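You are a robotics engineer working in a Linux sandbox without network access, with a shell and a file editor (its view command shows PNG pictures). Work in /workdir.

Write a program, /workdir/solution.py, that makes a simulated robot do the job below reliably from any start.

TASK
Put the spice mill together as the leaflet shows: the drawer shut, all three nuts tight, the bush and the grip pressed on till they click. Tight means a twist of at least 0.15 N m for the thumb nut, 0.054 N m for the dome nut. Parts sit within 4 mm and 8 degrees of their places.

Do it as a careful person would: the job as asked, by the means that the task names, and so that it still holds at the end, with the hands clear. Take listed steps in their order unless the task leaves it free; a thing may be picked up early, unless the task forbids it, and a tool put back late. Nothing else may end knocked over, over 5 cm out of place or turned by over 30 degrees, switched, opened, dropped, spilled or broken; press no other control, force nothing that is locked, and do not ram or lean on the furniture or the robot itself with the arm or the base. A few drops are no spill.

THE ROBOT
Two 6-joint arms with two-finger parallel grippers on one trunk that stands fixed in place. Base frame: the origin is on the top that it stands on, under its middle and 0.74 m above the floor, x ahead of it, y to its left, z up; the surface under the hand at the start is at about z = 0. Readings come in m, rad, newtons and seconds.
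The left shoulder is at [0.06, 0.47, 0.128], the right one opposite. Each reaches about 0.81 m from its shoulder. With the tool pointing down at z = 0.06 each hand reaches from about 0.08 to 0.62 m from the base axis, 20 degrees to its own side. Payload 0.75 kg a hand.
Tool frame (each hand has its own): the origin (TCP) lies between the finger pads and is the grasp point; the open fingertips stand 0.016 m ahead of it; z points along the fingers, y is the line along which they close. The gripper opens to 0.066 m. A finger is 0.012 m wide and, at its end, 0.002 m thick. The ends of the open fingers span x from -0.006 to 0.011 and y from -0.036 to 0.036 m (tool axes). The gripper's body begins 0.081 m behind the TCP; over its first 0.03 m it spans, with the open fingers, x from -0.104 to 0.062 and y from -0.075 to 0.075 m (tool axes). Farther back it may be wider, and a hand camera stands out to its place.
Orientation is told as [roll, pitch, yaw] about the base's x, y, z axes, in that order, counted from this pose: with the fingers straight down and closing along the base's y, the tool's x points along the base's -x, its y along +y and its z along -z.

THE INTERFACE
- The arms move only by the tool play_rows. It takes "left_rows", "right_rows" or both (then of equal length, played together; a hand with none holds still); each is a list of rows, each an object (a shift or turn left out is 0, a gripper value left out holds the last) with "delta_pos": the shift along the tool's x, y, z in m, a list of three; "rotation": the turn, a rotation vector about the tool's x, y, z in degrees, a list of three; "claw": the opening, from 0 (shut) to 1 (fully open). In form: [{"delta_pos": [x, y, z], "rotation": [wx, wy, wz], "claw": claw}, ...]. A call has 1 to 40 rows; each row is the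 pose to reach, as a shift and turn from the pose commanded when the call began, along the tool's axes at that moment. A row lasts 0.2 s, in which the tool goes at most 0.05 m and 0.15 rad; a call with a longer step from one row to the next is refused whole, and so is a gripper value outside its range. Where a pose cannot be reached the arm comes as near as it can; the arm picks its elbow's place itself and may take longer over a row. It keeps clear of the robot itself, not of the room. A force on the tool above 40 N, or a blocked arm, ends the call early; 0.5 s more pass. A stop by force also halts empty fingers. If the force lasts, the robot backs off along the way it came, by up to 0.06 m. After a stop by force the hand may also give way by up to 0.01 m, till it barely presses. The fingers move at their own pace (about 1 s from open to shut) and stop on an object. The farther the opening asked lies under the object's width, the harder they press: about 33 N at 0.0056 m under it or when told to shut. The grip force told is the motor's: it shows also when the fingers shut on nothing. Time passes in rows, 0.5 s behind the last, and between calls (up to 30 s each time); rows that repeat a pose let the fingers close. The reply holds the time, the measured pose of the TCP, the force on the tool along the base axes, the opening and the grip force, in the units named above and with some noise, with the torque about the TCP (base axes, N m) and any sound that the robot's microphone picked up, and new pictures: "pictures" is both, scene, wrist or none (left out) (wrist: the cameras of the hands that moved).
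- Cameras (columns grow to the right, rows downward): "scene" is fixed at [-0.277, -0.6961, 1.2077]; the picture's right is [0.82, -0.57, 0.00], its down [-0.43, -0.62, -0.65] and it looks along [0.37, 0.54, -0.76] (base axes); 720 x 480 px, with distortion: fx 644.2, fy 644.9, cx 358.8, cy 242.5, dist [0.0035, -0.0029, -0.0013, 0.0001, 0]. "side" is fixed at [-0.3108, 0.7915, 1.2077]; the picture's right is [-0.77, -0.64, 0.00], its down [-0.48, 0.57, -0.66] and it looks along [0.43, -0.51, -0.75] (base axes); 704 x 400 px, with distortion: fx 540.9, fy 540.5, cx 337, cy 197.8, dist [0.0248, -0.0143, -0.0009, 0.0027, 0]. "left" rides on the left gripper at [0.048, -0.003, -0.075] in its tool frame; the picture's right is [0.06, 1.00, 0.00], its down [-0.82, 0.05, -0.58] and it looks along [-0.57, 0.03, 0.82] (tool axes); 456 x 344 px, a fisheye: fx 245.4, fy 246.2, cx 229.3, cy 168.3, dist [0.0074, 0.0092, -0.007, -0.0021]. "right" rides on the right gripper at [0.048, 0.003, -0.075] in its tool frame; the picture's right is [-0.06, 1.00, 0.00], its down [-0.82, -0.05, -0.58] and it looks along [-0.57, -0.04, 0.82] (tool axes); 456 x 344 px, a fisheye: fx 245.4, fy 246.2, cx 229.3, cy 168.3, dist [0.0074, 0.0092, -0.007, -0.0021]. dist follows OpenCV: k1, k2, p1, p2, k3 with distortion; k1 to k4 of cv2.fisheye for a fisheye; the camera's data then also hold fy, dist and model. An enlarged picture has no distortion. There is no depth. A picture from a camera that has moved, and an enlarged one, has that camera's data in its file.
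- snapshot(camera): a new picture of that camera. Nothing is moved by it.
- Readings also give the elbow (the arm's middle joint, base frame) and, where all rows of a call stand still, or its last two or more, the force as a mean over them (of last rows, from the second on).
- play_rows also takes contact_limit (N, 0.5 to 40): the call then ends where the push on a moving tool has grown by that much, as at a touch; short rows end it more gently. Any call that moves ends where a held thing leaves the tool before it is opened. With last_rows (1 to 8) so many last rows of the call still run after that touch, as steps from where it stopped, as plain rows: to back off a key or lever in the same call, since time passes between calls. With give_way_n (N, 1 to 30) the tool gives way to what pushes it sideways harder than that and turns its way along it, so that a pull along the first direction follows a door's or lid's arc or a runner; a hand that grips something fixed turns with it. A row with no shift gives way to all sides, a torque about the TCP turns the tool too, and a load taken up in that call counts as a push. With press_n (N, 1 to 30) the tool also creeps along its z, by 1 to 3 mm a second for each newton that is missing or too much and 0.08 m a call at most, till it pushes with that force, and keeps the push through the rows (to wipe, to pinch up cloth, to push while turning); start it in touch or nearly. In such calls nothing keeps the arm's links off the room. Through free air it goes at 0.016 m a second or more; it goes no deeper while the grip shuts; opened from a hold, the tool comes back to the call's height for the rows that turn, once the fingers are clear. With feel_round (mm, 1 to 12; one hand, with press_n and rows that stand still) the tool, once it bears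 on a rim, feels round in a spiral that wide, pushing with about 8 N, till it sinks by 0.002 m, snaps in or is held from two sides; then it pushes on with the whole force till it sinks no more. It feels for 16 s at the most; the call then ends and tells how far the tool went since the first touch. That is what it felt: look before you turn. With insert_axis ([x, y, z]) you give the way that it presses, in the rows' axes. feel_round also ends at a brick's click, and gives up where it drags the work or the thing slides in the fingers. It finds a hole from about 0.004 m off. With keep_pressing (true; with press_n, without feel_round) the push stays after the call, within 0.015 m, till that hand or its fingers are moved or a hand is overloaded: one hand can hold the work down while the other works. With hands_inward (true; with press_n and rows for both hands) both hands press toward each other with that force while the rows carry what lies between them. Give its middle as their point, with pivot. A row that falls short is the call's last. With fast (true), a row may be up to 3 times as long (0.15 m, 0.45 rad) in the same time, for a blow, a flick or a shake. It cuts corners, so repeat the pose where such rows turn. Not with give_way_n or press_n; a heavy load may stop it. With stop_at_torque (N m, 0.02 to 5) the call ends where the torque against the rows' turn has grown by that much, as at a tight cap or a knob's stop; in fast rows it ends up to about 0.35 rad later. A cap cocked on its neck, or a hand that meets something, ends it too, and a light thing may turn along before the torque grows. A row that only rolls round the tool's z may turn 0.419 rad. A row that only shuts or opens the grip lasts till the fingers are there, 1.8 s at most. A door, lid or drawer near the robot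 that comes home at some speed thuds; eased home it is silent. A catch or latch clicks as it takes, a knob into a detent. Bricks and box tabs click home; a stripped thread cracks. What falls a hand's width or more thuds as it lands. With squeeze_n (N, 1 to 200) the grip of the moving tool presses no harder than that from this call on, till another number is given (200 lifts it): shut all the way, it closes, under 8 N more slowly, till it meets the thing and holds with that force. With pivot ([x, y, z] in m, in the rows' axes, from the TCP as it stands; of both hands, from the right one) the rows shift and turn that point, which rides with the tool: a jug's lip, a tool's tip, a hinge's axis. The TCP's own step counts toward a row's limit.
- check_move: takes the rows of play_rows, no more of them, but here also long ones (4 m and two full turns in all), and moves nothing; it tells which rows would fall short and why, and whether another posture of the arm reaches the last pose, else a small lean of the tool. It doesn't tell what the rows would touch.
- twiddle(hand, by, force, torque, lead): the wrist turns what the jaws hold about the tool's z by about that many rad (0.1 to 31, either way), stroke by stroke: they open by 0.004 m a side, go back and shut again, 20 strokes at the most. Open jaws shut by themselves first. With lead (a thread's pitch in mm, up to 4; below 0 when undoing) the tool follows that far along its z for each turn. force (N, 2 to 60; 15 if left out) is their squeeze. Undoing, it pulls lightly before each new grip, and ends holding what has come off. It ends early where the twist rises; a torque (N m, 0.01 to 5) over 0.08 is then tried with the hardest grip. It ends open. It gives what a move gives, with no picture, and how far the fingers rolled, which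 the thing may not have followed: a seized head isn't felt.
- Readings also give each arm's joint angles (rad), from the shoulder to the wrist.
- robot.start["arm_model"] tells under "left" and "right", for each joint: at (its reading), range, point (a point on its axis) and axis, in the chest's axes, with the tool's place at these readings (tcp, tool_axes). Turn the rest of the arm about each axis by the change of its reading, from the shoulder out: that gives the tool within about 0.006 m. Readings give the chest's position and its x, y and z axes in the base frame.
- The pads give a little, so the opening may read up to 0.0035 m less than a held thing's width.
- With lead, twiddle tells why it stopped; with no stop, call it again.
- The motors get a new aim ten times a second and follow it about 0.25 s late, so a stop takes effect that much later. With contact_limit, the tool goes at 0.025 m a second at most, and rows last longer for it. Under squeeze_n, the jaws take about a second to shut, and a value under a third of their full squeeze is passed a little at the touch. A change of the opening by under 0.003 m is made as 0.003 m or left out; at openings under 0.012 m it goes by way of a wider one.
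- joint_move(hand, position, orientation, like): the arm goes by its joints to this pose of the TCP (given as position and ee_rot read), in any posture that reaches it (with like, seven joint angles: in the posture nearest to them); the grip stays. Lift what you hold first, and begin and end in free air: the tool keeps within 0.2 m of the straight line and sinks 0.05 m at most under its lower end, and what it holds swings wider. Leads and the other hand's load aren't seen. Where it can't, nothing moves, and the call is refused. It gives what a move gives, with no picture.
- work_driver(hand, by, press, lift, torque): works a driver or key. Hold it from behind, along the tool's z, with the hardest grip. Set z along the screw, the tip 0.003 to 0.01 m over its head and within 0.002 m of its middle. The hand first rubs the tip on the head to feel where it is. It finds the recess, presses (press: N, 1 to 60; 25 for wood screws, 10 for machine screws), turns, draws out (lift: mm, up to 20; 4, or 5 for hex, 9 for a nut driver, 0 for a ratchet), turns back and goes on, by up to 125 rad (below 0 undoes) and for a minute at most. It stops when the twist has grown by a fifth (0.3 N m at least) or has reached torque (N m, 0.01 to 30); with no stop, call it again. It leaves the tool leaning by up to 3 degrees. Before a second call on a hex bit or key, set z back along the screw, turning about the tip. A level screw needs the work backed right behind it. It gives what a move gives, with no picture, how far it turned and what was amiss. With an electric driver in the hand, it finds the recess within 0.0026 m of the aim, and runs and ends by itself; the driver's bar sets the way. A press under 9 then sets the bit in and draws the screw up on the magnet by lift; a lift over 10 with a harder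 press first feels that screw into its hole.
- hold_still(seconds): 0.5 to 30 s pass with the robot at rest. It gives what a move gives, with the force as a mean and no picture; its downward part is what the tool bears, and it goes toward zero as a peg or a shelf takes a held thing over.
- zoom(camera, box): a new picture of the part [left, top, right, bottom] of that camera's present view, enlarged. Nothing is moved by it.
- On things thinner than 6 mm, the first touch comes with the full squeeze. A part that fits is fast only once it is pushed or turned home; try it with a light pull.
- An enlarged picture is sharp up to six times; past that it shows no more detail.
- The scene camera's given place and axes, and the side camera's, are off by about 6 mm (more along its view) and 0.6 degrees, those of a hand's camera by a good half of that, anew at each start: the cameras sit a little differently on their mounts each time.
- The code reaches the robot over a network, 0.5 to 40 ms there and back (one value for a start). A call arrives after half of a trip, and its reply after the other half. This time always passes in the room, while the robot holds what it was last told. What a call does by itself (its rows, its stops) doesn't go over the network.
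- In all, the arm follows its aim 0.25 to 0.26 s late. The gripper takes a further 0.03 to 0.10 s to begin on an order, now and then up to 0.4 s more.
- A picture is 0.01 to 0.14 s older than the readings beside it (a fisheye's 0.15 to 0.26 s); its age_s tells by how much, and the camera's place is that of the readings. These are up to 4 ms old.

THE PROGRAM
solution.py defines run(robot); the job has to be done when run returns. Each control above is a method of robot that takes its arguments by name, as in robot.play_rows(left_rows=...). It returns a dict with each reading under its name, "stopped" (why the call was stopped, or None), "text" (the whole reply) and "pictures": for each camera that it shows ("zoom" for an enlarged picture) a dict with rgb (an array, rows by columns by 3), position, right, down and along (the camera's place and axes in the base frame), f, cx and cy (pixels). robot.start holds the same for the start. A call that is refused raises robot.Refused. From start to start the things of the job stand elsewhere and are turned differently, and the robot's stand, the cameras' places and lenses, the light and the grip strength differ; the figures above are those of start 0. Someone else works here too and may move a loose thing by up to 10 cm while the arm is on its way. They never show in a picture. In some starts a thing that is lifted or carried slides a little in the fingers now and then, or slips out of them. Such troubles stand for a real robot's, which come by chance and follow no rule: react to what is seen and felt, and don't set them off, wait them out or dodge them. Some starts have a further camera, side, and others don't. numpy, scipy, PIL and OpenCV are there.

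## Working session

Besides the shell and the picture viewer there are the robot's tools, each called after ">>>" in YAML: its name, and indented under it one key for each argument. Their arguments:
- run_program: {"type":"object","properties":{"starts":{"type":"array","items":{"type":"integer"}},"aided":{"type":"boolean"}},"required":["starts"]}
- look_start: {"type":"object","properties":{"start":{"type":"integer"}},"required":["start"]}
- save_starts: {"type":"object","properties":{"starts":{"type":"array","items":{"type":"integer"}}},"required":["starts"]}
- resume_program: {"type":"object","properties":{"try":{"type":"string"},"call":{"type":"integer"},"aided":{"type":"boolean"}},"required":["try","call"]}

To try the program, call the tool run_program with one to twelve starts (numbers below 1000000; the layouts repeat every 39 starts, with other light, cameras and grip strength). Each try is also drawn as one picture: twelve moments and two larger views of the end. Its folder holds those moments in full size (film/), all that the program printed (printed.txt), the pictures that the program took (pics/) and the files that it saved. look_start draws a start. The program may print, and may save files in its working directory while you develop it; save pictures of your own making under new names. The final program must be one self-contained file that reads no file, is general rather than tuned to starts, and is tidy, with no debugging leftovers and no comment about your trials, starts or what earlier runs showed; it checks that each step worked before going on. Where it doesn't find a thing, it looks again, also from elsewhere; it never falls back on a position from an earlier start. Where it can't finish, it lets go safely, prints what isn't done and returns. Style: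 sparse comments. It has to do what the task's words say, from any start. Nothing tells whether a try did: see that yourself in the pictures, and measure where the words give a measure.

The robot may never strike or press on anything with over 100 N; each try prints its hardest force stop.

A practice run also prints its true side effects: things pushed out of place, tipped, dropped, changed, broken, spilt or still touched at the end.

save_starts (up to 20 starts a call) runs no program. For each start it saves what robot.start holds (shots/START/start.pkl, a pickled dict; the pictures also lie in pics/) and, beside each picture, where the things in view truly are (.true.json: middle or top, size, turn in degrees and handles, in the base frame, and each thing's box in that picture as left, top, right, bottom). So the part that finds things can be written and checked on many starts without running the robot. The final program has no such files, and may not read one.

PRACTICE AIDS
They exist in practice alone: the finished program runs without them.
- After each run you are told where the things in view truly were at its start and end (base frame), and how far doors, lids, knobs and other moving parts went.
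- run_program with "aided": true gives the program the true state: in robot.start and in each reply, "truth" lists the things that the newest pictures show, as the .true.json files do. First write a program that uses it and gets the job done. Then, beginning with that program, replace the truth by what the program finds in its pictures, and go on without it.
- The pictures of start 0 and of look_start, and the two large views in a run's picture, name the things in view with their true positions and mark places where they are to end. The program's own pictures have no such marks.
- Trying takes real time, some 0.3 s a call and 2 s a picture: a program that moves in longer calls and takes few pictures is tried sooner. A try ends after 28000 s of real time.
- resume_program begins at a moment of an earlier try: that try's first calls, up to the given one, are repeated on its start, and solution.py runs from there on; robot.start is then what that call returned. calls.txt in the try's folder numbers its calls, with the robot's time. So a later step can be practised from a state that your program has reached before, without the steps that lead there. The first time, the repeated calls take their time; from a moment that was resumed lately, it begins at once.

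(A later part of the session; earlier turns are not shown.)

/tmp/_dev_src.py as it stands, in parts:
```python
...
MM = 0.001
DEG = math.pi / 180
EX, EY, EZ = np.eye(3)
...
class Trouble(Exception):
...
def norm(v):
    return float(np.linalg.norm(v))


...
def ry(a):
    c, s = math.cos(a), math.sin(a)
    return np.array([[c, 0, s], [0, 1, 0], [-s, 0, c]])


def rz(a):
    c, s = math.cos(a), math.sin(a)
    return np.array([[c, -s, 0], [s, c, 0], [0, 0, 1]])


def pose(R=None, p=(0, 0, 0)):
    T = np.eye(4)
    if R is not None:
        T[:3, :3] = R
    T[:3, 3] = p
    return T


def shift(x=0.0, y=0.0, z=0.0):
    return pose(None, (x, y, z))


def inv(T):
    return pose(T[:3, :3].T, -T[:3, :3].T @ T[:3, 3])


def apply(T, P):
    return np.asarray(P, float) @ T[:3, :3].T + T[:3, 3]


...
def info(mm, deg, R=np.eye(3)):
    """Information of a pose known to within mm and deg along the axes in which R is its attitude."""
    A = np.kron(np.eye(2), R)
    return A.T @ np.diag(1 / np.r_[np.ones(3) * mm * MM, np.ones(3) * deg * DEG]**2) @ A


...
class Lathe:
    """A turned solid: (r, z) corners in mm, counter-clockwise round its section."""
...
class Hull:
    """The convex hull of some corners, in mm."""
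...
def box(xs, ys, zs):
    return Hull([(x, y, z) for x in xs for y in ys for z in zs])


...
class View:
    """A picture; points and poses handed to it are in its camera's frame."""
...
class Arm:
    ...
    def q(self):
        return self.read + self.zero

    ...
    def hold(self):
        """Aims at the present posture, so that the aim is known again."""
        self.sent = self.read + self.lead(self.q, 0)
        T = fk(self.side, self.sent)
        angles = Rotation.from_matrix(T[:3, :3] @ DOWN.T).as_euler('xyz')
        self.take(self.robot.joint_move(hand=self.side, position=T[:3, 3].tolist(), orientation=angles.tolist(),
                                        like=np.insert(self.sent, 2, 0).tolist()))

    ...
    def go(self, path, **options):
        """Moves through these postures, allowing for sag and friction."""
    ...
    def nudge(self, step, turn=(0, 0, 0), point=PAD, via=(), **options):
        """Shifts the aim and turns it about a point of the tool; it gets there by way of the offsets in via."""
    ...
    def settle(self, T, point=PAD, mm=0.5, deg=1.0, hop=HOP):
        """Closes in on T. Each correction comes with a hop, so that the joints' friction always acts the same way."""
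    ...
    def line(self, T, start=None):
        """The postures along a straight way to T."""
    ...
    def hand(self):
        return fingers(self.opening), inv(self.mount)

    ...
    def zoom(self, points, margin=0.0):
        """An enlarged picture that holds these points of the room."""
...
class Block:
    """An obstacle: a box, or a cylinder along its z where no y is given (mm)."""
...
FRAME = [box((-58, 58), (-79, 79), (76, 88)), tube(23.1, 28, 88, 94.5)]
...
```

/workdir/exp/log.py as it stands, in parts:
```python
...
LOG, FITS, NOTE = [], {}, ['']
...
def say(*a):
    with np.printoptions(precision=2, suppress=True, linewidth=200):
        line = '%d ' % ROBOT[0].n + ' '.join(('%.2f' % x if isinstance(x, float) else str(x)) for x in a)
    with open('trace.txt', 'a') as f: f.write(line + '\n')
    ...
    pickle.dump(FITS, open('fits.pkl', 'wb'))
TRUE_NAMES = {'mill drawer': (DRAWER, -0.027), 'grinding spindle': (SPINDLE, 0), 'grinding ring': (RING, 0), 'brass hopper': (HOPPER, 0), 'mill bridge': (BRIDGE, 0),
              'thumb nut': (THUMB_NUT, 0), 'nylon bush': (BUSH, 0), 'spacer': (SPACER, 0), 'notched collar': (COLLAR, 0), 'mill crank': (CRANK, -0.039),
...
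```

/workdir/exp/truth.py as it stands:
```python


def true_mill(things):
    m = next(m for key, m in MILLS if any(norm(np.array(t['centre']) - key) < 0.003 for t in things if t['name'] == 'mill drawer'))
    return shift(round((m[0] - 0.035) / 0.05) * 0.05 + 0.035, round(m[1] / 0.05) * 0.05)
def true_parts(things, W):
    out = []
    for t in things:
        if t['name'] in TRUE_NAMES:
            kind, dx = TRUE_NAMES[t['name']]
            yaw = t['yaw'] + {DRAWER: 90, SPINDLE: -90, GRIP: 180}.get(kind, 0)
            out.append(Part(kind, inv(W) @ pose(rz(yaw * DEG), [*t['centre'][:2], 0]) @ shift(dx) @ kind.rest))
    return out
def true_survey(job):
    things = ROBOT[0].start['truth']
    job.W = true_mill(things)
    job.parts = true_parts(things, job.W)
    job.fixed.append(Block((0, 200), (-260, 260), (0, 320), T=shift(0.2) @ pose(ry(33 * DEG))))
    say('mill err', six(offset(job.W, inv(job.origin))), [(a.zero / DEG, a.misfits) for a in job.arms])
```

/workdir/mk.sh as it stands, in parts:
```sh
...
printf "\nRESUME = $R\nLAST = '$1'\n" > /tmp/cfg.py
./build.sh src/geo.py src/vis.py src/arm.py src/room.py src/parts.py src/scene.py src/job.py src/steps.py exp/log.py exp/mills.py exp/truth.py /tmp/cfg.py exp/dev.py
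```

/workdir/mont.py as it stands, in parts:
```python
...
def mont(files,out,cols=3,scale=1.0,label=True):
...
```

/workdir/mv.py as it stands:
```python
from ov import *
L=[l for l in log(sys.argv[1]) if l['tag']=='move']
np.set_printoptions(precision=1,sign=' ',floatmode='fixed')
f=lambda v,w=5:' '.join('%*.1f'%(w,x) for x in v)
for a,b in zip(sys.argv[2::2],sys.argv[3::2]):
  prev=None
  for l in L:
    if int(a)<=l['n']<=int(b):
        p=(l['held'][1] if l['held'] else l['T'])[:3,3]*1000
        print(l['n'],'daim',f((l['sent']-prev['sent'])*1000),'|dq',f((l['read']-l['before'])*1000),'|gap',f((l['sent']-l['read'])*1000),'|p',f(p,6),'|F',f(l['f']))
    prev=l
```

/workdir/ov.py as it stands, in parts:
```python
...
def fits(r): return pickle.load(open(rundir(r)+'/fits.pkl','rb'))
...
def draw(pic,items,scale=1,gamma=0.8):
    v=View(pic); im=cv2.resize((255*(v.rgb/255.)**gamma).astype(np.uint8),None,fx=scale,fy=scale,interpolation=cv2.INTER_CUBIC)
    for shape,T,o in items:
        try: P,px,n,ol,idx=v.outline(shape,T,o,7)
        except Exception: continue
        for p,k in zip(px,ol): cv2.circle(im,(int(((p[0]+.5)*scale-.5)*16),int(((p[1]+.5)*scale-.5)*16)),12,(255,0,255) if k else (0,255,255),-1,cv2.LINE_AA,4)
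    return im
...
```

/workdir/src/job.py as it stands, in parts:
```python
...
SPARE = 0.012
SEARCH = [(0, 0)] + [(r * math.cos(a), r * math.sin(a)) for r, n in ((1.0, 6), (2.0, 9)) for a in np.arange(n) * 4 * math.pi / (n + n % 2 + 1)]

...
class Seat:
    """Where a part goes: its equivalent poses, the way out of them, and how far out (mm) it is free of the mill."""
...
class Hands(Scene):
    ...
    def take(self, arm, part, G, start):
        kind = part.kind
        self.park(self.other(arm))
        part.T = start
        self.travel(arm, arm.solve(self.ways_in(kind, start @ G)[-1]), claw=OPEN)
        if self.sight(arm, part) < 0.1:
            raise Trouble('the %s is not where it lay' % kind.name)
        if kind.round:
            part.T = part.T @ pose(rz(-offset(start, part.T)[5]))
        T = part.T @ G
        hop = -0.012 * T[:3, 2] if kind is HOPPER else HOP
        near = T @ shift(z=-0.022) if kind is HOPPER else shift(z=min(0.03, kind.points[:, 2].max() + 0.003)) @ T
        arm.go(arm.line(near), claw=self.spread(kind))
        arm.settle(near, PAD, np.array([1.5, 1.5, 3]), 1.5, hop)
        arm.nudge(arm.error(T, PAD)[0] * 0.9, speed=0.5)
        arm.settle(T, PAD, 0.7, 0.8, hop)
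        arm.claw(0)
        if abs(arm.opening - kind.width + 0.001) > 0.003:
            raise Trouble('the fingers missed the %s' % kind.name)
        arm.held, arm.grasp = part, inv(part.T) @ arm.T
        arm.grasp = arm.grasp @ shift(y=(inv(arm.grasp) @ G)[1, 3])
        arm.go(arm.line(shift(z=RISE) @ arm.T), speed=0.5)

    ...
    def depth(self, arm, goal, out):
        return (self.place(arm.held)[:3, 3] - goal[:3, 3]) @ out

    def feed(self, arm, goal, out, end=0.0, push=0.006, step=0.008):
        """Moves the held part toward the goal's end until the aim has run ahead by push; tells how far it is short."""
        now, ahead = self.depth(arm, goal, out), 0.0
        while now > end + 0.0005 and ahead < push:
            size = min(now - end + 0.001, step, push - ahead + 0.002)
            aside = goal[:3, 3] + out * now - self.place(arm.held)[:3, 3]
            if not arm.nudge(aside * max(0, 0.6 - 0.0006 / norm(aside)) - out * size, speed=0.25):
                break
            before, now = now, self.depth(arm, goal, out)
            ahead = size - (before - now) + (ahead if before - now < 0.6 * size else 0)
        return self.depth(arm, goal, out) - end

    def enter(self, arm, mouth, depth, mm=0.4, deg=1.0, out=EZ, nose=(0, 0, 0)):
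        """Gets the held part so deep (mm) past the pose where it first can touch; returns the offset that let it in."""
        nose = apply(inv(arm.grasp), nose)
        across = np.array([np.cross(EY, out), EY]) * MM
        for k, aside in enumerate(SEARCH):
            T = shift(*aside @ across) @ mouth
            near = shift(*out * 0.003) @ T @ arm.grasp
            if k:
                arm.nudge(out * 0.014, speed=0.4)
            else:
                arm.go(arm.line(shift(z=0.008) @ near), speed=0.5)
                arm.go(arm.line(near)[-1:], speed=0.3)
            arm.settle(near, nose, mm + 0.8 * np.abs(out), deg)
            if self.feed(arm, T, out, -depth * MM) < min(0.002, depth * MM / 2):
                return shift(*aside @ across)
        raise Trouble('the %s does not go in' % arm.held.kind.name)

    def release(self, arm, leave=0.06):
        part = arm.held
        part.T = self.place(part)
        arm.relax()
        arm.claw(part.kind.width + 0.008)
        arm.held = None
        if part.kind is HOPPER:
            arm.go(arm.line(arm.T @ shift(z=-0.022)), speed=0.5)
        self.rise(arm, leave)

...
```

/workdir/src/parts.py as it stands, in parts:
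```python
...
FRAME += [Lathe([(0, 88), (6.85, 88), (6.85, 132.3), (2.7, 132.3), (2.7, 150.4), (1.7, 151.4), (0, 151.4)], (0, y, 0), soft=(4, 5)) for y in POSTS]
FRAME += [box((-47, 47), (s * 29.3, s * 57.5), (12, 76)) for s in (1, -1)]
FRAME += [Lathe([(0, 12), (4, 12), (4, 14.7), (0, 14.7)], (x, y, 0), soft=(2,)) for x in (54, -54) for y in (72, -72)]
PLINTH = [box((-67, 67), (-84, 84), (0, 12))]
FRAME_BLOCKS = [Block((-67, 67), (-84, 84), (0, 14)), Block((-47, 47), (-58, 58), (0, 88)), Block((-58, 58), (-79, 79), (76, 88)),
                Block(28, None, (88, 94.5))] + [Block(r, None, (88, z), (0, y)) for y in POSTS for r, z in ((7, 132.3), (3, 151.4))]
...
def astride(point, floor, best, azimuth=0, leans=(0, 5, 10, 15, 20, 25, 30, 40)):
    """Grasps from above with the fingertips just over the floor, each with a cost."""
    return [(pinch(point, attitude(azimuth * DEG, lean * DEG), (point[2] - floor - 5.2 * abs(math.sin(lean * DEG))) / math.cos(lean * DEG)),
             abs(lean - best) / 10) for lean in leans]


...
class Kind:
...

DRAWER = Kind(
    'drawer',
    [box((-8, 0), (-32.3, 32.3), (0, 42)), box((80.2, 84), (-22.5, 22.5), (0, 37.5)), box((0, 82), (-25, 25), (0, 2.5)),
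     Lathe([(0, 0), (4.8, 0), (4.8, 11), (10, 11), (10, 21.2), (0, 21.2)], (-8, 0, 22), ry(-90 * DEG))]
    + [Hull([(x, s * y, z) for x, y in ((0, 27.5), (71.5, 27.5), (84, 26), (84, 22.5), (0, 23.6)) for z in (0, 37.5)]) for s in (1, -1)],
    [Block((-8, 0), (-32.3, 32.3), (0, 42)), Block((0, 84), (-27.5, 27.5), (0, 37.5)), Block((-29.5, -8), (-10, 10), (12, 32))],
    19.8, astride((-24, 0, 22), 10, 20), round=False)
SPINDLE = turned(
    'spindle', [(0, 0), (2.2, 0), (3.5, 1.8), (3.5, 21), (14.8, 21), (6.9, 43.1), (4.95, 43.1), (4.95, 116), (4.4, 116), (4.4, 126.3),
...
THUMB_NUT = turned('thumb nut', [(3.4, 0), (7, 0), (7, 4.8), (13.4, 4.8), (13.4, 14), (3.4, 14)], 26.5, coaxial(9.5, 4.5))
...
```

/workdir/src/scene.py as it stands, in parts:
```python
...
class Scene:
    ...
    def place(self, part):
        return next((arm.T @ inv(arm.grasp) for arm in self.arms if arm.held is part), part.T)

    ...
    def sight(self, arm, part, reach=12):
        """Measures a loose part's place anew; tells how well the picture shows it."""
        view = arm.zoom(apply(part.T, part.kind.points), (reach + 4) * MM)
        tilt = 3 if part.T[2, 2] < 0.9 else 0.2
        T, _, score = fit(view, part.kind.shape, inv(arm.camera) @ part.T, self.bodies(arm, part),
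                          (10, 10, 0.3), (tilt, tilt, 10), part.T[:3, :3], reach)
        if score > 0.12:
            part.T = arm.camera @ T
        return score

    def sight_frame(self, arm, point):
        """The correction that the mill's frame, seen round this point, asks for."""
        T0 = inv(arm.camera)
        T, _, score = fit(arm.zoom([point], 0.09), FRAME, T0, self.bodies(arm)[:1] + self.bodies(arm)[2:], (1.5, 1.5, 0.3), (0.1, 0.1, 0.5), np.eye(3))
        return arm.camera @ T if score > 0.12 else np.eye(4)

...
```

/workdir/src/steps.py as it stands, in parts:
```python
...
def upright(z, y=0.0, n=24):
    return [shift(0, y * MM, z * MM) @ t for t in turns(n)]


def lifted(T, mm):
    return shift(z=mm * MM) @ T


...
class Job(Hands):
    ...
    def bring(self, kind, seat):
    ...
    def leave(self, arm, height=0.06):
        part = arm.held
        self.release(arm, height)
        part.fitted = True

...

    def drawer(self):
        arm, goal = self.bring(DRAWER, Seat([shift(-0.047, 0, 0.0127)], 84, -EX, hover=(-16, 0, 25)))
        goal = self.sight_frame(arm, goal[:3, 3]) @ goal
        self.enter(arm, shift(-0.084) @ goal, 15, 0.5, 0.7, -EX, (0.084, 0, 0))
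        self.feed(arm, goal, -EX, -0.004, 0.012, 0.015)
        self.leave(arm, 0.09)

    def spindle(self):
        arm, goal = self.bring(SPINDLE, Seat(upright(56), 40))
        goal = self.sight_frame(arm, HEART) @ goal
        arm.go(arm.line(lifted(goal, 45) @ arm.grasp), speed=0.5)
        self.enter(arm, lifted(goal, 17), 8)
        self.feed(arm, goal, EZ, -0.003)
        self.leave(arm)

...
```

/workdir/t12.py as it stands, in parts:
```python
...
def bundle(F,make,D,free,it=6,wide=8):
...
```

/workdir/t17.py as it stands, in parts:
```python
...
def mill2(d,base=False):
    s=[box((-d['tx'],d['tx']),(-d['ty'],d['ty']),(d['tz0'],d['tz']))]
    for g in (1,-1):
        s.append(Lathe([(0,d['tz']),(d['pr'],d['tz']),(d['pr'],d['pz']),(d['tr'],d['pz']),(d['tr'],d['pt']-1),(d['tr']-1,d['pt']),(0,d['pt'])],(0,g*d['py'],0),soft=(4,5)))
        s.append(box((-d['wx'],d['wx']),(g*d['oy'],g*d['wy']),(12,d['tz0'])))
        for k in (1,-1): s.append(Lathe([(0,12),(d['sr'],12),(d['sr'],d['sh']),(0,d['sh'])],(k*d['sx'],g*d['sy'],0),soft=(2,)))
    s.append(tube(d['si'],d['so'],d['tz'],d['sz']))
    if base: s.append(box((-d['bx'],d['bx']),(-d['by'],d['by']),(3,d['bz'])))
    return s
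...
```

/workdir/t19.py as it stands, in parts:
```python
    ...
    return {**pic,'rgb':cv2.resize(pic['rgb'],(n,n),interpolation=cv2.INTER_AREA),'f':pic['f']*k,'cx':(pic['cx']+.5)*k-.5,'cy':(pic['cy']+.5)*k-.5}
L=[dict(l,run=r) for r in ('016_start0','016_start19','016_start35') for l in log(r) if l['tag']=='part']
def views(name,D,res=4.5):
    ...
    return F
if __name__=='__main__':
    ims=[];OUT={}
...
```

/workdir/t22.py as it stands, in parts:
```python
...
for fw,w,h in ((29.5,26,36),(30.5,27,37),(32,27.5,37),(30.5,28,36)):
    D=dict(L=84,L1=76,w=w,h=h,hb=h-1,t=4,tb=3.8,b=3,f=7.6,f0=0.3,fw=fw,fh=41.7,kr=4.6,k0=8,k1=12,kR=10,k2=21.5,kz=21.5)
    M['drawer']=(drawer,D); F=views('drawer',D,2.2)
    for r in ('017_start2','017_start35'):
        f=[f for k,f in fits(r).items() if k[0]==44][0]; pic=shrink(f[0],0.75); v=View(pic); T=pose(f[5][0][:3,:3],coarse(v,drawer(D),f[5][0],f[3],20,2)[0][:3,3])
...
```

View /workdir/v/a.png

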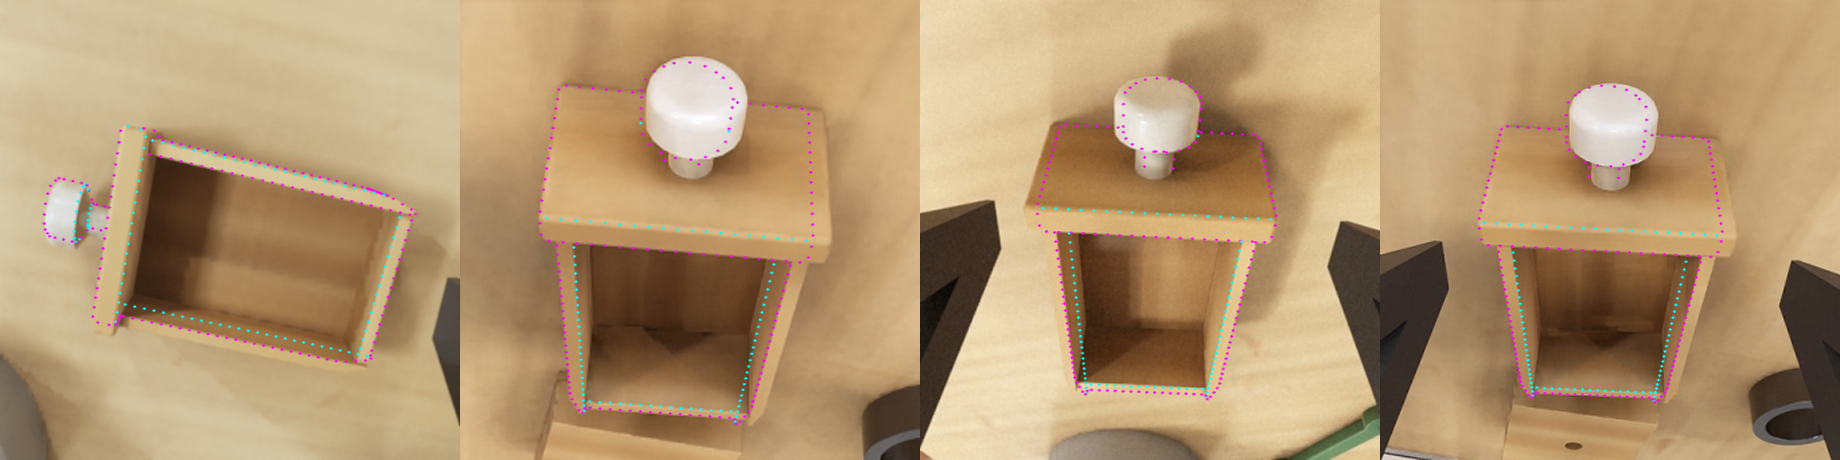

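```bash
cd /workdir && sed -i 's/for fw,w,h in .*/for fw,w,h in ((32,29.5,36),(31.5,29,36),(32,30.2,36)):/; s/D=dict(L=84,L1=76,w=w,h=h,hb=h-1,/D=dict(L=85.5,L1=77,w=w,h=h,hb=h-1.5,/; s/kr=4.6,k0=8,k1=12,kR=10,k2=21.5,kz=21.5/kr=4.8,k0=8,k1=11.3,kR=10.1,k2=21.2,kz=22.4/' t22.py && python3 t22.py
```

```text
0.324 [0.28 0.29 0.35 0.26 0.32 0.3  0.17 0.32 0.36 0.31 0.33 0.4  0.3  0.3  0.45 0.45] L=85.9 L1=77.0 w=29.6 h=36.2 hb=34.0 t=3.9 tb=4.0 b=3.0 f=7.3 f0=0.3 fw=31.7 fh=41.7 kr=5.1 k0=8.4 k1=11.4 kR=10.5 k2=21.1 kz=22.2
0.324 [0.28 0.29 0.35 0.26 0.32 0.3  0.17 0.32 0.37 0.31 0.33 0.41 0.3  0.3  0.45 0.45] L=85.9 L1=77.0 w=29.6 h=36.2 hb=34.0 t=3.9 tb=4.0 b=3.0 f=7.3 f0=0.3 fw=31.7 fh=41.7 kr=5.1 k0=8.4 k1=11.4 kR=10.5 k2=21.1 kz=22.2
0.324 [0.28 0.29 0.35 0.26 0.32 0.3  0.17 0.32 0.36 0.31 0.33 0.4  0.3  0.3  0.45 0.45] L=85.9 L1=77.0 w=29.6 h=36.2 hb=34.0 t=3.9 tb=4.0 b=3.0 f=7.3 f0=0.3 fw=31.7 fh=41.7 kr=5.1 k0=8.4 k1=11.4 kR=10.5 k2=21.1 kz=22.2
```

View /workdir/v/a.png

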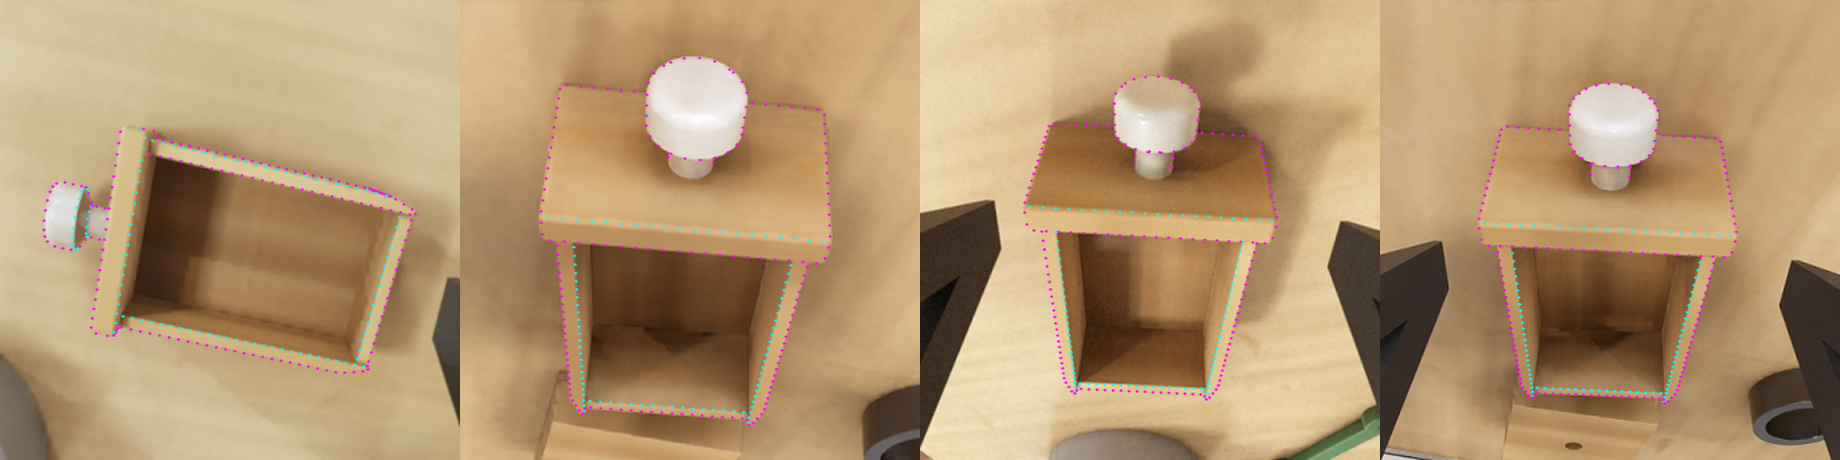

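```bash
cd /workdir && cat > t23.py <<'E'
from t19 import *
src=open('t17.py').read(); exec(src[src.index('D=dict('):src.index("if __name__")])
F0=[f for r in ('016_start0','016_start19','016_start35','017_start2') for k,f in fits(r).items() if len(f[1])==len(FRAME) and 8<k[0]<42 and f[4]>0.25]
best=None
for wx,wy,oy in ((47,57.5,29.3),(50,57.5,30.5),(50,60,30.5),(52,55,32)):
    D.update(wx=wx,wy=wy,oy=oy,tr=2.7,pr=6.85,pz=132.3,pt=151.4,sy=72,sr=4,sh=14.7)
    F=[dict(v=View(f[0]),T=f[2],pr=(f[2],info(3,0.5)),oth=f[3],pic=f[0]) for f in F0[::2]]
    E,sd=bundle(F,mill2,D,['wx','wy','oy','tx','ty','tz0'],it=5,wide=4); s=np.mean([f['s'] for f in F])
    print('%.3f'%s,' '.join(f'{k}={E[k]:.1f}' for k in ['wx','wy','oy','tx','ty','tz0']),sd)
    if best is None or s>best[0]: best=s,E,F
_,D,F=best
F.sort(key=lambda f:inv(f['T'])[0,3])
mont([draw(f['pic'],[(mill2(D),f['T'],f['oth'])],1.4,0.55) for f in (F[0],F[2],F[-1])],'v/a.png',3,1,False)
E
python3 t23.py
```

```text
0.367 wx=47.4 wy=57.4 oy=29.5 tx=57.9 ty=78.9 tz0=76.1 [0.19 0.15 0.28 0.06 0.07 0.14]
0.373 wx=49.5 wy=57.2 oy=30.9 tx=57.9 ty=78.9 tz0=76.1 [0.12 0.15 0.21 0.06 0.07 0.14]
0.366 wx=49.6 wy=59.2 oy=30.9 tx=57.9 ty=78.9 tz0=76.1 [0.13 0.19 0.2  0.06 0.07 0.14]
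0.367 wx=51.3 wy=54.6 oy=31.7 tx=57.9 ty=78.9 tz0=76.1 [0.15 0.14 0.25 0.06 0.07 0.14]
```

View /workdir/v/a.png

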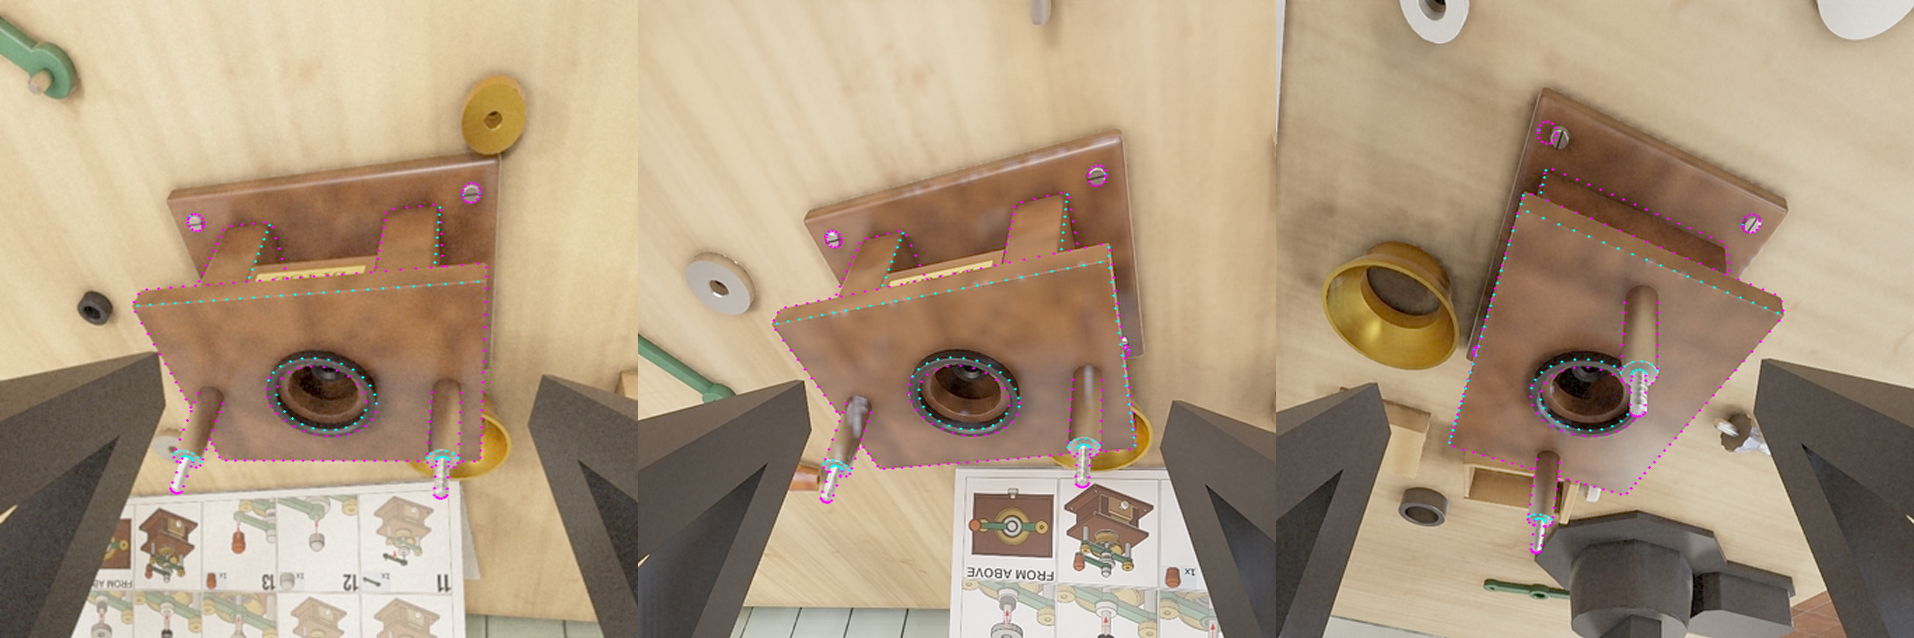

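```bash
cd /workdir && cat > t23.py <<'E'
from t19 import *
src=open('t17.py').read(); exec(src[src.index('D=dict('):src.index("if __name__")].replace("(k*d['sx'],g*d['sy'],0)","((d['sx'] if k>0 else -d['sf']),g*d['sy'],0)").replace("box((-d['wx'],d['wx'])","box((-d['wx'],d['wb'])"))
F0=[f for r in ('016_start0','016_start19','016_start35','017_start2') for k,f in fits(r).items() if len(f[1])==len(FRAME) and 8<k[0]<42 and f[4]>0.25]
for sx,wb in ((54,50),(50,46),(48,44)):
    D.update(wx=50,wb=wb,wy=57.3,oy=31,tr=2.7,pr=6.85,pz=132.3,pt=151.4,sy=72,sr=4,sh=14.7,sx=sx,sf=54)
    F=[dict(v=View(f[0]),T=f[2],pr=(f[2],info(3,0.5)),oth=f[3],pic=f[0]) for f in F0]
    K=['wx','wb','wy','oy','sx','sf','sy','sh','si','so','sz','tr','pz','pt']
    E,sd=bundle(F,mill2,D,K,it=5,wide=5); s=np.mean([f['s'] for f in F])
    print('%.3f'%s,' '.join(f'{k}={E[k]:.1f}' for k in K),sd)
E
python3 t23.py
```

```text
0.372 wx=49.6 wb=48.9 wy=57.1 oy=30.9 sx=54.1 sf=54.2 sy=72.1 sh=14.4 si=23.1 so=28.1 sz=94.5 tr=2.8 pz=132.4 pt=151.3 [0.09 0.19 0.1  0.14 0.19 0.09 0.09 0.18 0.07 0.05 0.07 0.05 0.09 0.12]
0.380 wx=49.7 wb=48.1 wy=57.2 oy=30.9 sx=48.5 sf=54.2 sy=72.1 sh=14.3 si=23.1 so=28.1 sz=94.5 tr=2.8 pz=132.4 pt=151.3 [0.09 0.25 0.1  0.14 0.13 0.09 0.08 0.15 0.06 0.05 0.07 0.05 0.1  0.12]
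0.380 wx=49.6 wb=44.0 wy=57.1 oy=30.9 sx=48.5 sf=54.3 sy=72.1 sh=14.4 si=23.1 so=28.1 sz=94.5 tr=2.8 pz=132.4 pt=151.3 [0.09 0.35 0.1  0.14 0.13 0.09 0.08 0.15 0.06 0.05 0.07 0.05 0.09 0.12]
```

```bash
cd /workdir && python3 - <<'E'
s=open('src/parts.py').read()
a=s.index('DRAWER = Kind('); b=s.index('SPINDLE = ')
s=s[:a]+'''DRAWER = Kind(
    'drawer',
    [box((-7.3, 0), (-31.7, 31.7), (0.3, 41.7)), box((82, 86), (-25.7, 25.7), (0, 34)), box((0, 84), (-25.7, 25.7), (0, 3)),
     Lathe([(0, 0), (5.1, 0), (5.1, 8.4), (10.5, 11.4), (10.5, 19.6), (9, 21.1), (0, 21.1)], (-7.3, 0, 22.2), ry(-90 * DEG), soft=(4, 5))]
    + [Hull([(x, s * y, z) for x, y in ((0, 29.6), (77, 29.6), (86, 26.9), (86, 25.7), (0, 25.7)) for z in (0, 36.2)]) for s in (1, -1)],
    [Block((-8, 0), (-32, 32), (0, 42)), Block((0, 86), (-29.6, 29.6), (0, 36.2)), Block((-28.5, -8), (-10.5, 10.5), (12, 33))],
    20, astride((-23, 0, 22.2), 10, 20), round=False)
'''+s[b:]
s=s.replace("box((-47, 47), (s * 29.3, s * 57.5), (12, 76))","box((-49.7, 46), (s * 30.9, s * 57.2), (12, 76))")
s=s.replace("(4, 14.7), (0, 14.7)], (x, y, 0), soft=(2,)) for x in (54, -54)","(4, 14.4), (0, 14.4)], (x, y, 0), soft=(2,)) for x in (48.5, -54.2)")
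s=s.replace("PLINTH = [box((-67, 67)","PLINTH = [box((-67, 61)").replace("Block((-67, 67), (-84, 84), (0, 14)), Block((-47, 47)","Block((-67, 61), (-84, 84), (0, 14)), Block((-51, 47)")
open('src/parts.py','w').write(s)

s=open('src/scene.py').read()
s=s.replace("(1.5, 1.5, 0.3), (0.1, 0.1, 0.5), np.eye(3))\n        return arm.camera @ T if score > 0.12 else np.eye(4)","(0.7, 0.7, 0.3), (0.1, 0.1, 0.3), np.eye(3))\n        return arm.camera @ T if score > 0.27 else np.eye(4)")
s=s.replace("        if score > 0.12:\n            part.T = arm.camera @ T","        if score > 0.13:\n            part.T = arm.camera @ T")
open('src/scene.py','w').write(s)

s=open('src/job.py').read()
a=s.index('    def feed(self'); b=s.index('    def enter(self')
s=s[:a]+'''    def feed(self, arm, goal, out, end=0.0, push=4.0, step=0.008):
        """Moves the held part along its way until it is at the end or pushes with so many newtons; tells how far it is short."""
        now, ahead, idle = self.depth(arm, goal, out), 0.0, arm.force @ out
        while now > end + 0.0005 and ahead < 0.002 * push + 0.004:
            size = min(now - end + 0.001, step, 0.003 if ahead > 0.002 else step)
            aside = goal[:3, 3] + out * now - self.place(arm.held)[:3, 3]
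            if not arm.nudge(aside * max(0, 0.6 - 0.0006 / norm(aside)) - out * size, speed=0.25):
                break
            before, now = now, self.depth(arm, goal, out)
            slow = before - now < 0.6 * size
            ahead = size - (before - now) + ahead * slow
            if slow and arm.force @ out - idle > push:
                break
        return now - end

'''+s[b:]
s=s.replace("self.sight(arm, part) < 0.1:","self.sight(arm, part) < 0.13:")
s=s.replace('''    def enter(self, arm, mouth, depth, mm=0.4, deg=1.0, out=EZ, nose=(0, 0, 0)):''','''    def enter(self, arm, mouth, depth, mm=0.4, deg=1.0):''')
a=s.index("        nose = apply(inv(arm.grasp), nose)"); b=s.index("    def release(")
s=s[:a]+'''        for k, aside in enumerate(SEARCH):
            T = shift(*aside) @ mouth
            self.poise(arm, shift(z=0.003) @ T, mm, deg, again=k > 0)
            if self.feed(arm, T, EZ, -depth * MM) < min(0.002, depth * MM / 2):
                return shift(*aside)
        raise Trouble('the %s does not go in' % arm.held.kind.name)

    def poise(self, arm, T, mm, deg, nose=(0, 0, 0), again=False):
        """Brings the held part down to T, in free air."""
        if again:
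            arm.nudge(0.014 * EZ, speed=0.4)
        else:
            arm.go(arm.line(shift(z=0.008) @ T @ arm.grasp), speed=0.5)
        arm.go(arm.line(T @ arm.grasp), speed=0.3)
        arm.settle(T @ arm.grasp, apply(inv(arm.grasp), nose), np.array([mm, mm, mm + 0.8]), deg)

'''+s[b:]
s=s.replace("SEARCH = [(0, 0)] + [(r * math.cos(a), r * math.sin(a)) for r, n in ((1.0, 6), (2.0, 9)) for a in np.arange(n) * 4 * math.pi / (n + n % 2 + 1)]",
"SEARCH = [0.0008 * math.sqrt(k) * rz(2.4 * k)[:, 0] for k in range(12)]")
open('src/job.py','w').write(s)

s=open('src/steps.py').read()
a=s.index('    def drawer(self'); b=s.index('    def spindle(self')
s=s[:a]+'''    def drawer(self):
        arm, goal = self.bring(DRAWER, Seat([shift(-0.05, 0, 0.012)], 94, -EX, hover=(0, 0, 25)))
        for k, (y, z) in enumerate(((0, 0), (0, -2), (2, -1), (-2, -1), (0, 1.5))):
            lane = shift(0, y * MM, z * MM) @ goal
            if k:
                arm.nudge(-0.012 * EX, speed=0.4)
            self.poise(arm, shift(-0.094, 0, 0.003) @ lane, 0.7, 0.7, (0.086, 0, 0))
            self.feed(arm, shift(-0.094) @ lane, EZ, -0.0005, 2)
            if self.feed(arm, lane, -EX, 0.07) < 0.005:
                break
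        self.feed(arm, lane, -EX, -0.005, 10, 0.015)
        self.leave(arm, 0.09)

'''+s[b:]
s=s.replace("        self.feed(arm, goal, EZ, -0.003)\n","        self.feed(arm, goal, EZ, -0.002)\n")
a=s.index("    STEPS =")
s=s[:a]+'''    def thumb_nut(self, y):
        arm, goal = self.bring(THUMB_NUT, Seat(upright(141, y), 11))
        goal = self.sight_frame(arm, goal[:3, 3]) @ goal
        self.poise(arm, lifted(goal, 13.5), 0.4, 0.7)
        self.feed(arm, goal, EZ, 0, 3, 0.004)
        for k in range(4):
            arm.take(arm.robot.twiddle(hand=arm.side, by=12.5, lead=1.0, torque=0.25))
            say(arm.text[arm.text.index('chest axes'):].split('\\n')[1:], arm.text[:arm.text.index('t: ')], self.place(arm.held)[:3, 3] * 1000, arm.force, arm.torque, arm.q[5], arm.opening)
            v = arm.zoom([goal[:3, 3]])
            FITS[(v.pic['n'], 0)] = (v.pic, THUMB_NUT.shape, inv(arm.camera) @ goal, [arm.hand()], 0, None, None)
            say([(t['centre'], t['yaw'], t['foot_top_z']) for t in v.pic['truth'] if t['name'] == 'thumb nut'])
        arm.hold()
        self.leave(arm)

    def left_nut(self):
        self.thumb_nut(62)

    def right_nut(self):
        self.thumb_nut(-62)

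    STEPS = ['drawer', 'spindle', 'ring', 'hopper', 'bridge', 'left_nut']
'''
open('src/steps.py','w').write(s)
s=open('exp/truth.py').read()
s=s.replace("T=shift(0.2) @ pose(ry(33 * DEG))))","T=shift(0.2) @ pose(ry(33 * DEG))))\n    for t in things:\n        if t['name'] == 'leaflet': job.fixed[-1] = Block((0, 200), (-215, 215), (0, 305), T=inv(job.W) @ pose(rz((t['yaw'] + 90) * DEG), [*t['centre'][:2], 0]) @ shift(-0.1) @ pose(ry(30 * DEG)))")
open('exp/truth.py','w').write(s)
s=open('exp/log.py').read()
s=s.replace("(DRAWER, -0.027)","(DRAWER, -0.0288)")
open('exp/log.py','w').write(s)
E
./mk.sh x
```

```text
(no output)
```

>>> run_program:
  starts: [2]
  aided: true

```text
start 2: the program ran to its end; ended at 235 s after 225 calls; force stops 0; side effects: none; picture: runs/018_start2/film.png
truly, at the start (base frame, m): mill drawer middle [0.07, 0.189, 0.021], turned 162.0 degrees; grinding spindle middle [0.171, 0.335, 0.01], turned -41.0 degrees; grinding ring middle [0.423, 0.445, 0.01], turned -176.0 degrees; brass hopper middle [0.395, 0.211, 0.018], turned -148.0 degrees; mill bridge middle [0.277, 0.413, 0.006], turned -68.0 degrees; spacer middle [0.284, -0.02, 0.006], turned -45.0 degrees; notched collar middle [0.43, -0.03, 0.005], turned -30.0 degrees; mill crank middle [0.13, 0.006, 0.012], turned 45.0 degrees; thumb nut middle [0.201, 0.231, 0.007], turned 101.0 degrees; thumb nut middle [0.363, 0.053, 0.007], turned 32.0 degrees; nylon bush middle [0.351, -0.052, 0.009], turned -8.0 degrees; dome nut middle [0.159, -0.249, 0.01], turned -153.0 degrees; crank grip middle [0.29, 0.045, 0.013], turned -127.0 degrees; spindle block middle [0.395, 0.35, 0.011], turned -90.0 degrees; leaflet middle [0.594, 0.015, 0.133], turned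 -84.0 degrees
truly, at the end (base frame, m): mill drawer middle [0.222, 0.149, 0.033], turned -88.0 degrees; grinding spindle middle [0.285, 0.15, 0.125], turned -60.0 degrees; grinding ring middle [0.286, 0.149, 0.097], turned -133.0 degrees; brass hopper middle [0.286, 0.15, 0.112], turned -82.0 degrees; mill bridge middle [0.286, 0.149, 0.137], turned -90.0 degrees; spacer middle [0.284, -0.02, 0.006], turned -45.0 degrees; notched collar middle [0.43, -0.03, 0.005], turned -30.0 degrees; mill crank middle [0.13, 0.006, 0.012], turned 45.0 degrees; thumb nut middle [0.201, 0.231, 0.007], turned 101.0 degrees; thumb nut middle [0.363, 0.053, 0.007], turned 32.0 degrees; nylon bush middle [0.351, -0.052, 0.009], turned -8.0 degrees; dome nut middle [0.159, -0.249, 0.01], turned -153.0 degrees; crank grip middle [0.29, 0.045, 0.013], turned -127.0 degrees; spindle block middle [0.395, 0.35, 0.011], turned -90.0 degrees; leaflet middle [0.594, 0.015, 0.133], turned -84.0 degrees
```

```bash
cd /workdir && grep -v "settle True" runs/018_start2/trace.txt | cut -c1-170 | tail -n +2; python3 mv.py 018_start2 54 76 | cut -c1-5,140-200
```

```text
41 == drawer t 54.50
41   plan drawer 0.1s ('left', 'pick', array([ 1.35, -0.27,  2.63,  0.24,  0.57, -0.71]), 'seat', array([ 1.27,  0.14,  2.1 , -0.34,  0.86,  1.49]), 'lean', 15)
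44   sight drawer 0.40 [-0.25 -0.54 -0.12  0.02  0.21  0.04]
56   hold 0.34 open 19.10 [ 0.13  0.39  0.43  0.09 -0.24  0.75]
65   feed 2 left -1.72 [ 0.05 -2.77 -2.22 -0.41  0.02  0.01] F [-0.1 -0.9  1.7]
69   feed 4 left -0.86 [-69.14   2.84  -3.06   0.63   0.05  -0.44] F [-0.8  1.1 -1.8]
78   feed 9 left 46.35 [-41.35  -2.92  -1.89   0.63   1.29  -2.42] F [-12.7  -0.1  -2.3]
82   TRUE mill drawer [-63.  -1.  33.] -88.00 0 [0.012, 0.054] mine [-62.17  -4.37  30.45]
82 == spindle t 93.60
82   plan spindle 3.4s ('left', 'pick', array([ 1.58,  0.18,  2.43, -0.52,  1.26,  2.78]), 'seat', array([0.63, 0.46, 1.42, 0.66, 1.83, 0.88]), 'lean', 50)
85   sight spindle 0.24 [-0.16 -0.39 -1.57  0.05  0.37 -0.01]
100   hold 0.35 open 9.20 [ 0.27 -0.07 -0.18 -0.15  0.06 -0.  ]
101   frame 0.41 [ 0.25  0.27 -0.  ] [-0.01  0.01  0.01]
102   enter [ 0.25  0.27 73.  ]
106   feed 2 left -0.57 [-0.49 -0.29 -8.57  0.27  0.09 -0.08] F [ 0.5 -0.8  0.9]
108   feed 2 left 2.52 [-0.52  0.29  0.52 -0.22  0.58  0.24] F [ 3.1 -0.4 10.2]
112   TRUE grinding spindle [ -0.  -0. 125.] -60.00 0 [0.057, 0.194] mine [  0.29   0.86 125.01]
112 == ring t 125.50
112   plan ring 0.5s ('left', 'pick', array([-0.16,  0.31,  1.94,  0.46,  1.1 , -2.17]), 'seat', array([ 0.94, -0.07,  2.12,  0.06,  0.67, -0.15]), 'lean', 25)
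115   sight ring 0.29 [ 1.89  1.1  -0.01  0.03 -0.05  0.36]
128   hold 0.33 open 43.50 [ 1.13  0.06  0.57 -0.04 -1.24  0.  ]
129   frame 0.49 [-0.49  0.08 -0.07] [ 0.01 -0.01 -0.01]
130   tip 0.20 [ -3.49   4.87 193.41]
130   enter [ -3.49   4.87 193.41]
135   feed 3 left -2.36 [ -1.12   0.29 -14.36   0.07   0.07  -0.01] F [ 1.4 -2.9 -1. ]
135   enter [-0.5   0.07 94.43]
144   feed 1 left -0.54 [ 0.47  0.62 -4.54 -0.21  0.29  0.2 ] F [-0.1 -0.6  0.7]
145   feed 1 left 2.36 [ 2.    0.47  0.36 -0.15 -0.23  0.12] F [-0.9  0.7  6.2]
149   TRUE grinding ring [ 1. -1. 97.] -134.00 0 [0.087, 0.106] mine [ 0.92 -1.38 97.68]
149 == hopper t 163.90
149   plan hopper 0.4s ('left', 'pick', array([ 0.32,  0.42,  1.75,  0.6 ,  1.15, -0.47]), 'seat', array([ 1.05, -0.26,  2.29, -0.27,  0.59,  2.03]), 'lean', 32)
152   sight hopper 0.16 [ 2.21  0.54 -0.02 -0.06 -0.    5.5 ]
163   hold 0.10 open 3.00 [ 0.02 -0.5   0.   -1.54 -0.02 -0.  ]
164   frame 0.31 [-0.7   0.19 -0.08] [-0.01 -0.02 -0.04]
165   tip 0.37 [ -1.15   0.6  193.54]
165   enter [ -1.15   0.6  193.54]
170   feed 2 left -1.26 [ -0.72  -0.53 -13.26  -0.12   0.51   0.02] F [ 0.6 -0.3  0.7]
170   enter [ -0.71   0.2  106.72]
177   feed 1 left 4.86 [ 0.41 -0.07 -1.14 -0.15  0.01 -0.  ] F [-4.1  4.9 10. ]
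184   feed 2 left -0.05 [-0.17  1.01 -6.05 -0.26 -0.59  0.11] F [-1.  -1.2  0.9]
186   feed 2 left 3.13 [ 0.55  1.22  1.13 -0.45 -1.2   0.37] F [-4.7  7.6 13.7]
191   TRUE brass hopper [  1.  -0. 112.] -82.00 0 [0.094, 0.129] mine [  0.38   1.03 113.2 ]
191 == bridge t 202.80
191   plan bridge 0.1s ('left', 'pick', array([-0.18, -0.25,  2.67,  0.53,  0.71, -1.76]), 'seat', array([ 0.79, -0.09,  1.98,  0.28,  1.02, -0.9 ]), 'lean', 20)
194   sight bridge 0.27 [ 1.81  0.23  0.06 -0.   -0.04 -0.24]
202   hold 0.24 open 15.40 [ 0.17  0.19  0.59 -0.17 -0.48  0.37]
203   frame 0.45 [-0.35  0.33 -0.04] [-0.   -0.01  0.03]
204   tip 0.12 [ -1.15   0.6  193.54]
204   enter [ -1.15   0.6  193.54]
210   feed 2 left -0.82 [ -0.81   0.11 -12.82   0.     0.39   0.18] F [ 0.7 -0.6 -0.1]
210   enter [ -0.35   0.33 151.36]
218   feed 2 left -0.41 [ 1.13  0.54 -7.41 -0.07  0.33 -0.07] F [-0.2 -0.1  0.4]
220   feed 2 left 4.12 [ 1.02  0.6   2.12  0.09 -0.15  0.14] F [-2.3  5.3 13.7]
224   TRUE mill bridge [  1.  -1. 137.] -90.00 0 [0.131, 0.142] mine [  0.24  -0.67 139.88]
225   tip 0.34 [ -0.24   0.18 193.02]
225 == left_nut t 234.80
225   plan thumb nut 0.6s None
225 Traceback (most recent call last):
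  File "solution.py", line 1510, in run
    getattr(job, name)()
    ~~~~~~~~~~~~~~~~~~^^
  File "solution.py", line 1335, in left_nut
    self.thumb_nut(62)
    ~~~~~~~~~~~~~~^^^^
  File "solution.py", line 1321, in thumb_nut
    arm, goal = self.bring(THUMB_NUT, Seat(upright(141, y), 11))
                ~~~~~~~~~~^^^^^^^^^^^^^^^^^^^^^^^^^^^^^^^^^^^^^^
  File "solution.py", line 1257, in bring
    raise Trouble('no way to take the %s to its place' % kind.name)
sol.Trouble: no way to take the thumb nut to its place

54 da  68.3   54.8 |F   0.3   0.7  -3.4
55 da4   -0.1   36.7 |F   1.0   2.7  -0.8
57 da.2   24.2 |F   0.0  -1.3   1.4
58 da.1   16.5 |F   0.4  -1.1   2.0
59 da.0   14.1 |F  -0.1  -1.0   1.6
60 da.3   12.7 |F   0.0   0.7   2.0
61 da.9   13.0 |F  -0.6   0.1   0.3
62 da.5   14.5 |F   1.0  -0.5  -0.3
63 da.0   15.3 |F   0.3  -0.3  -0.3
64 da.2   13.0 |F  -0.6  -0.9   1.0
65 da.8    9.8 |F  -0.1  -0.9   1.7
66 da.8    9.0 |F   0.1  -1.7   0.9
67 da.4    9.0 |F  -0.3  -0.7  -0.8
68 da.4    8.9 |F  -0.7  -0.3  -0.8
69 da.8    8.9 |F  -0.8   1.1  -1.8
70 da.7   11.3 |F   0.3   3.7   0.4
71 da.8   11.4 |F  -3.5   4.0   0.3
72 da.3   10.9 |F  -5.0   2.6  -0.6
73 da.7   10.6 |F  -4.8   3.6   0.0
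74 da.9   10.5 |F  -7.1   3.6  -0.7
75 da.2   10.4 |F  -8.2   2.1  -2.1
76 da.4   10.3 |F  -9.3  -0.6  -1.6
```

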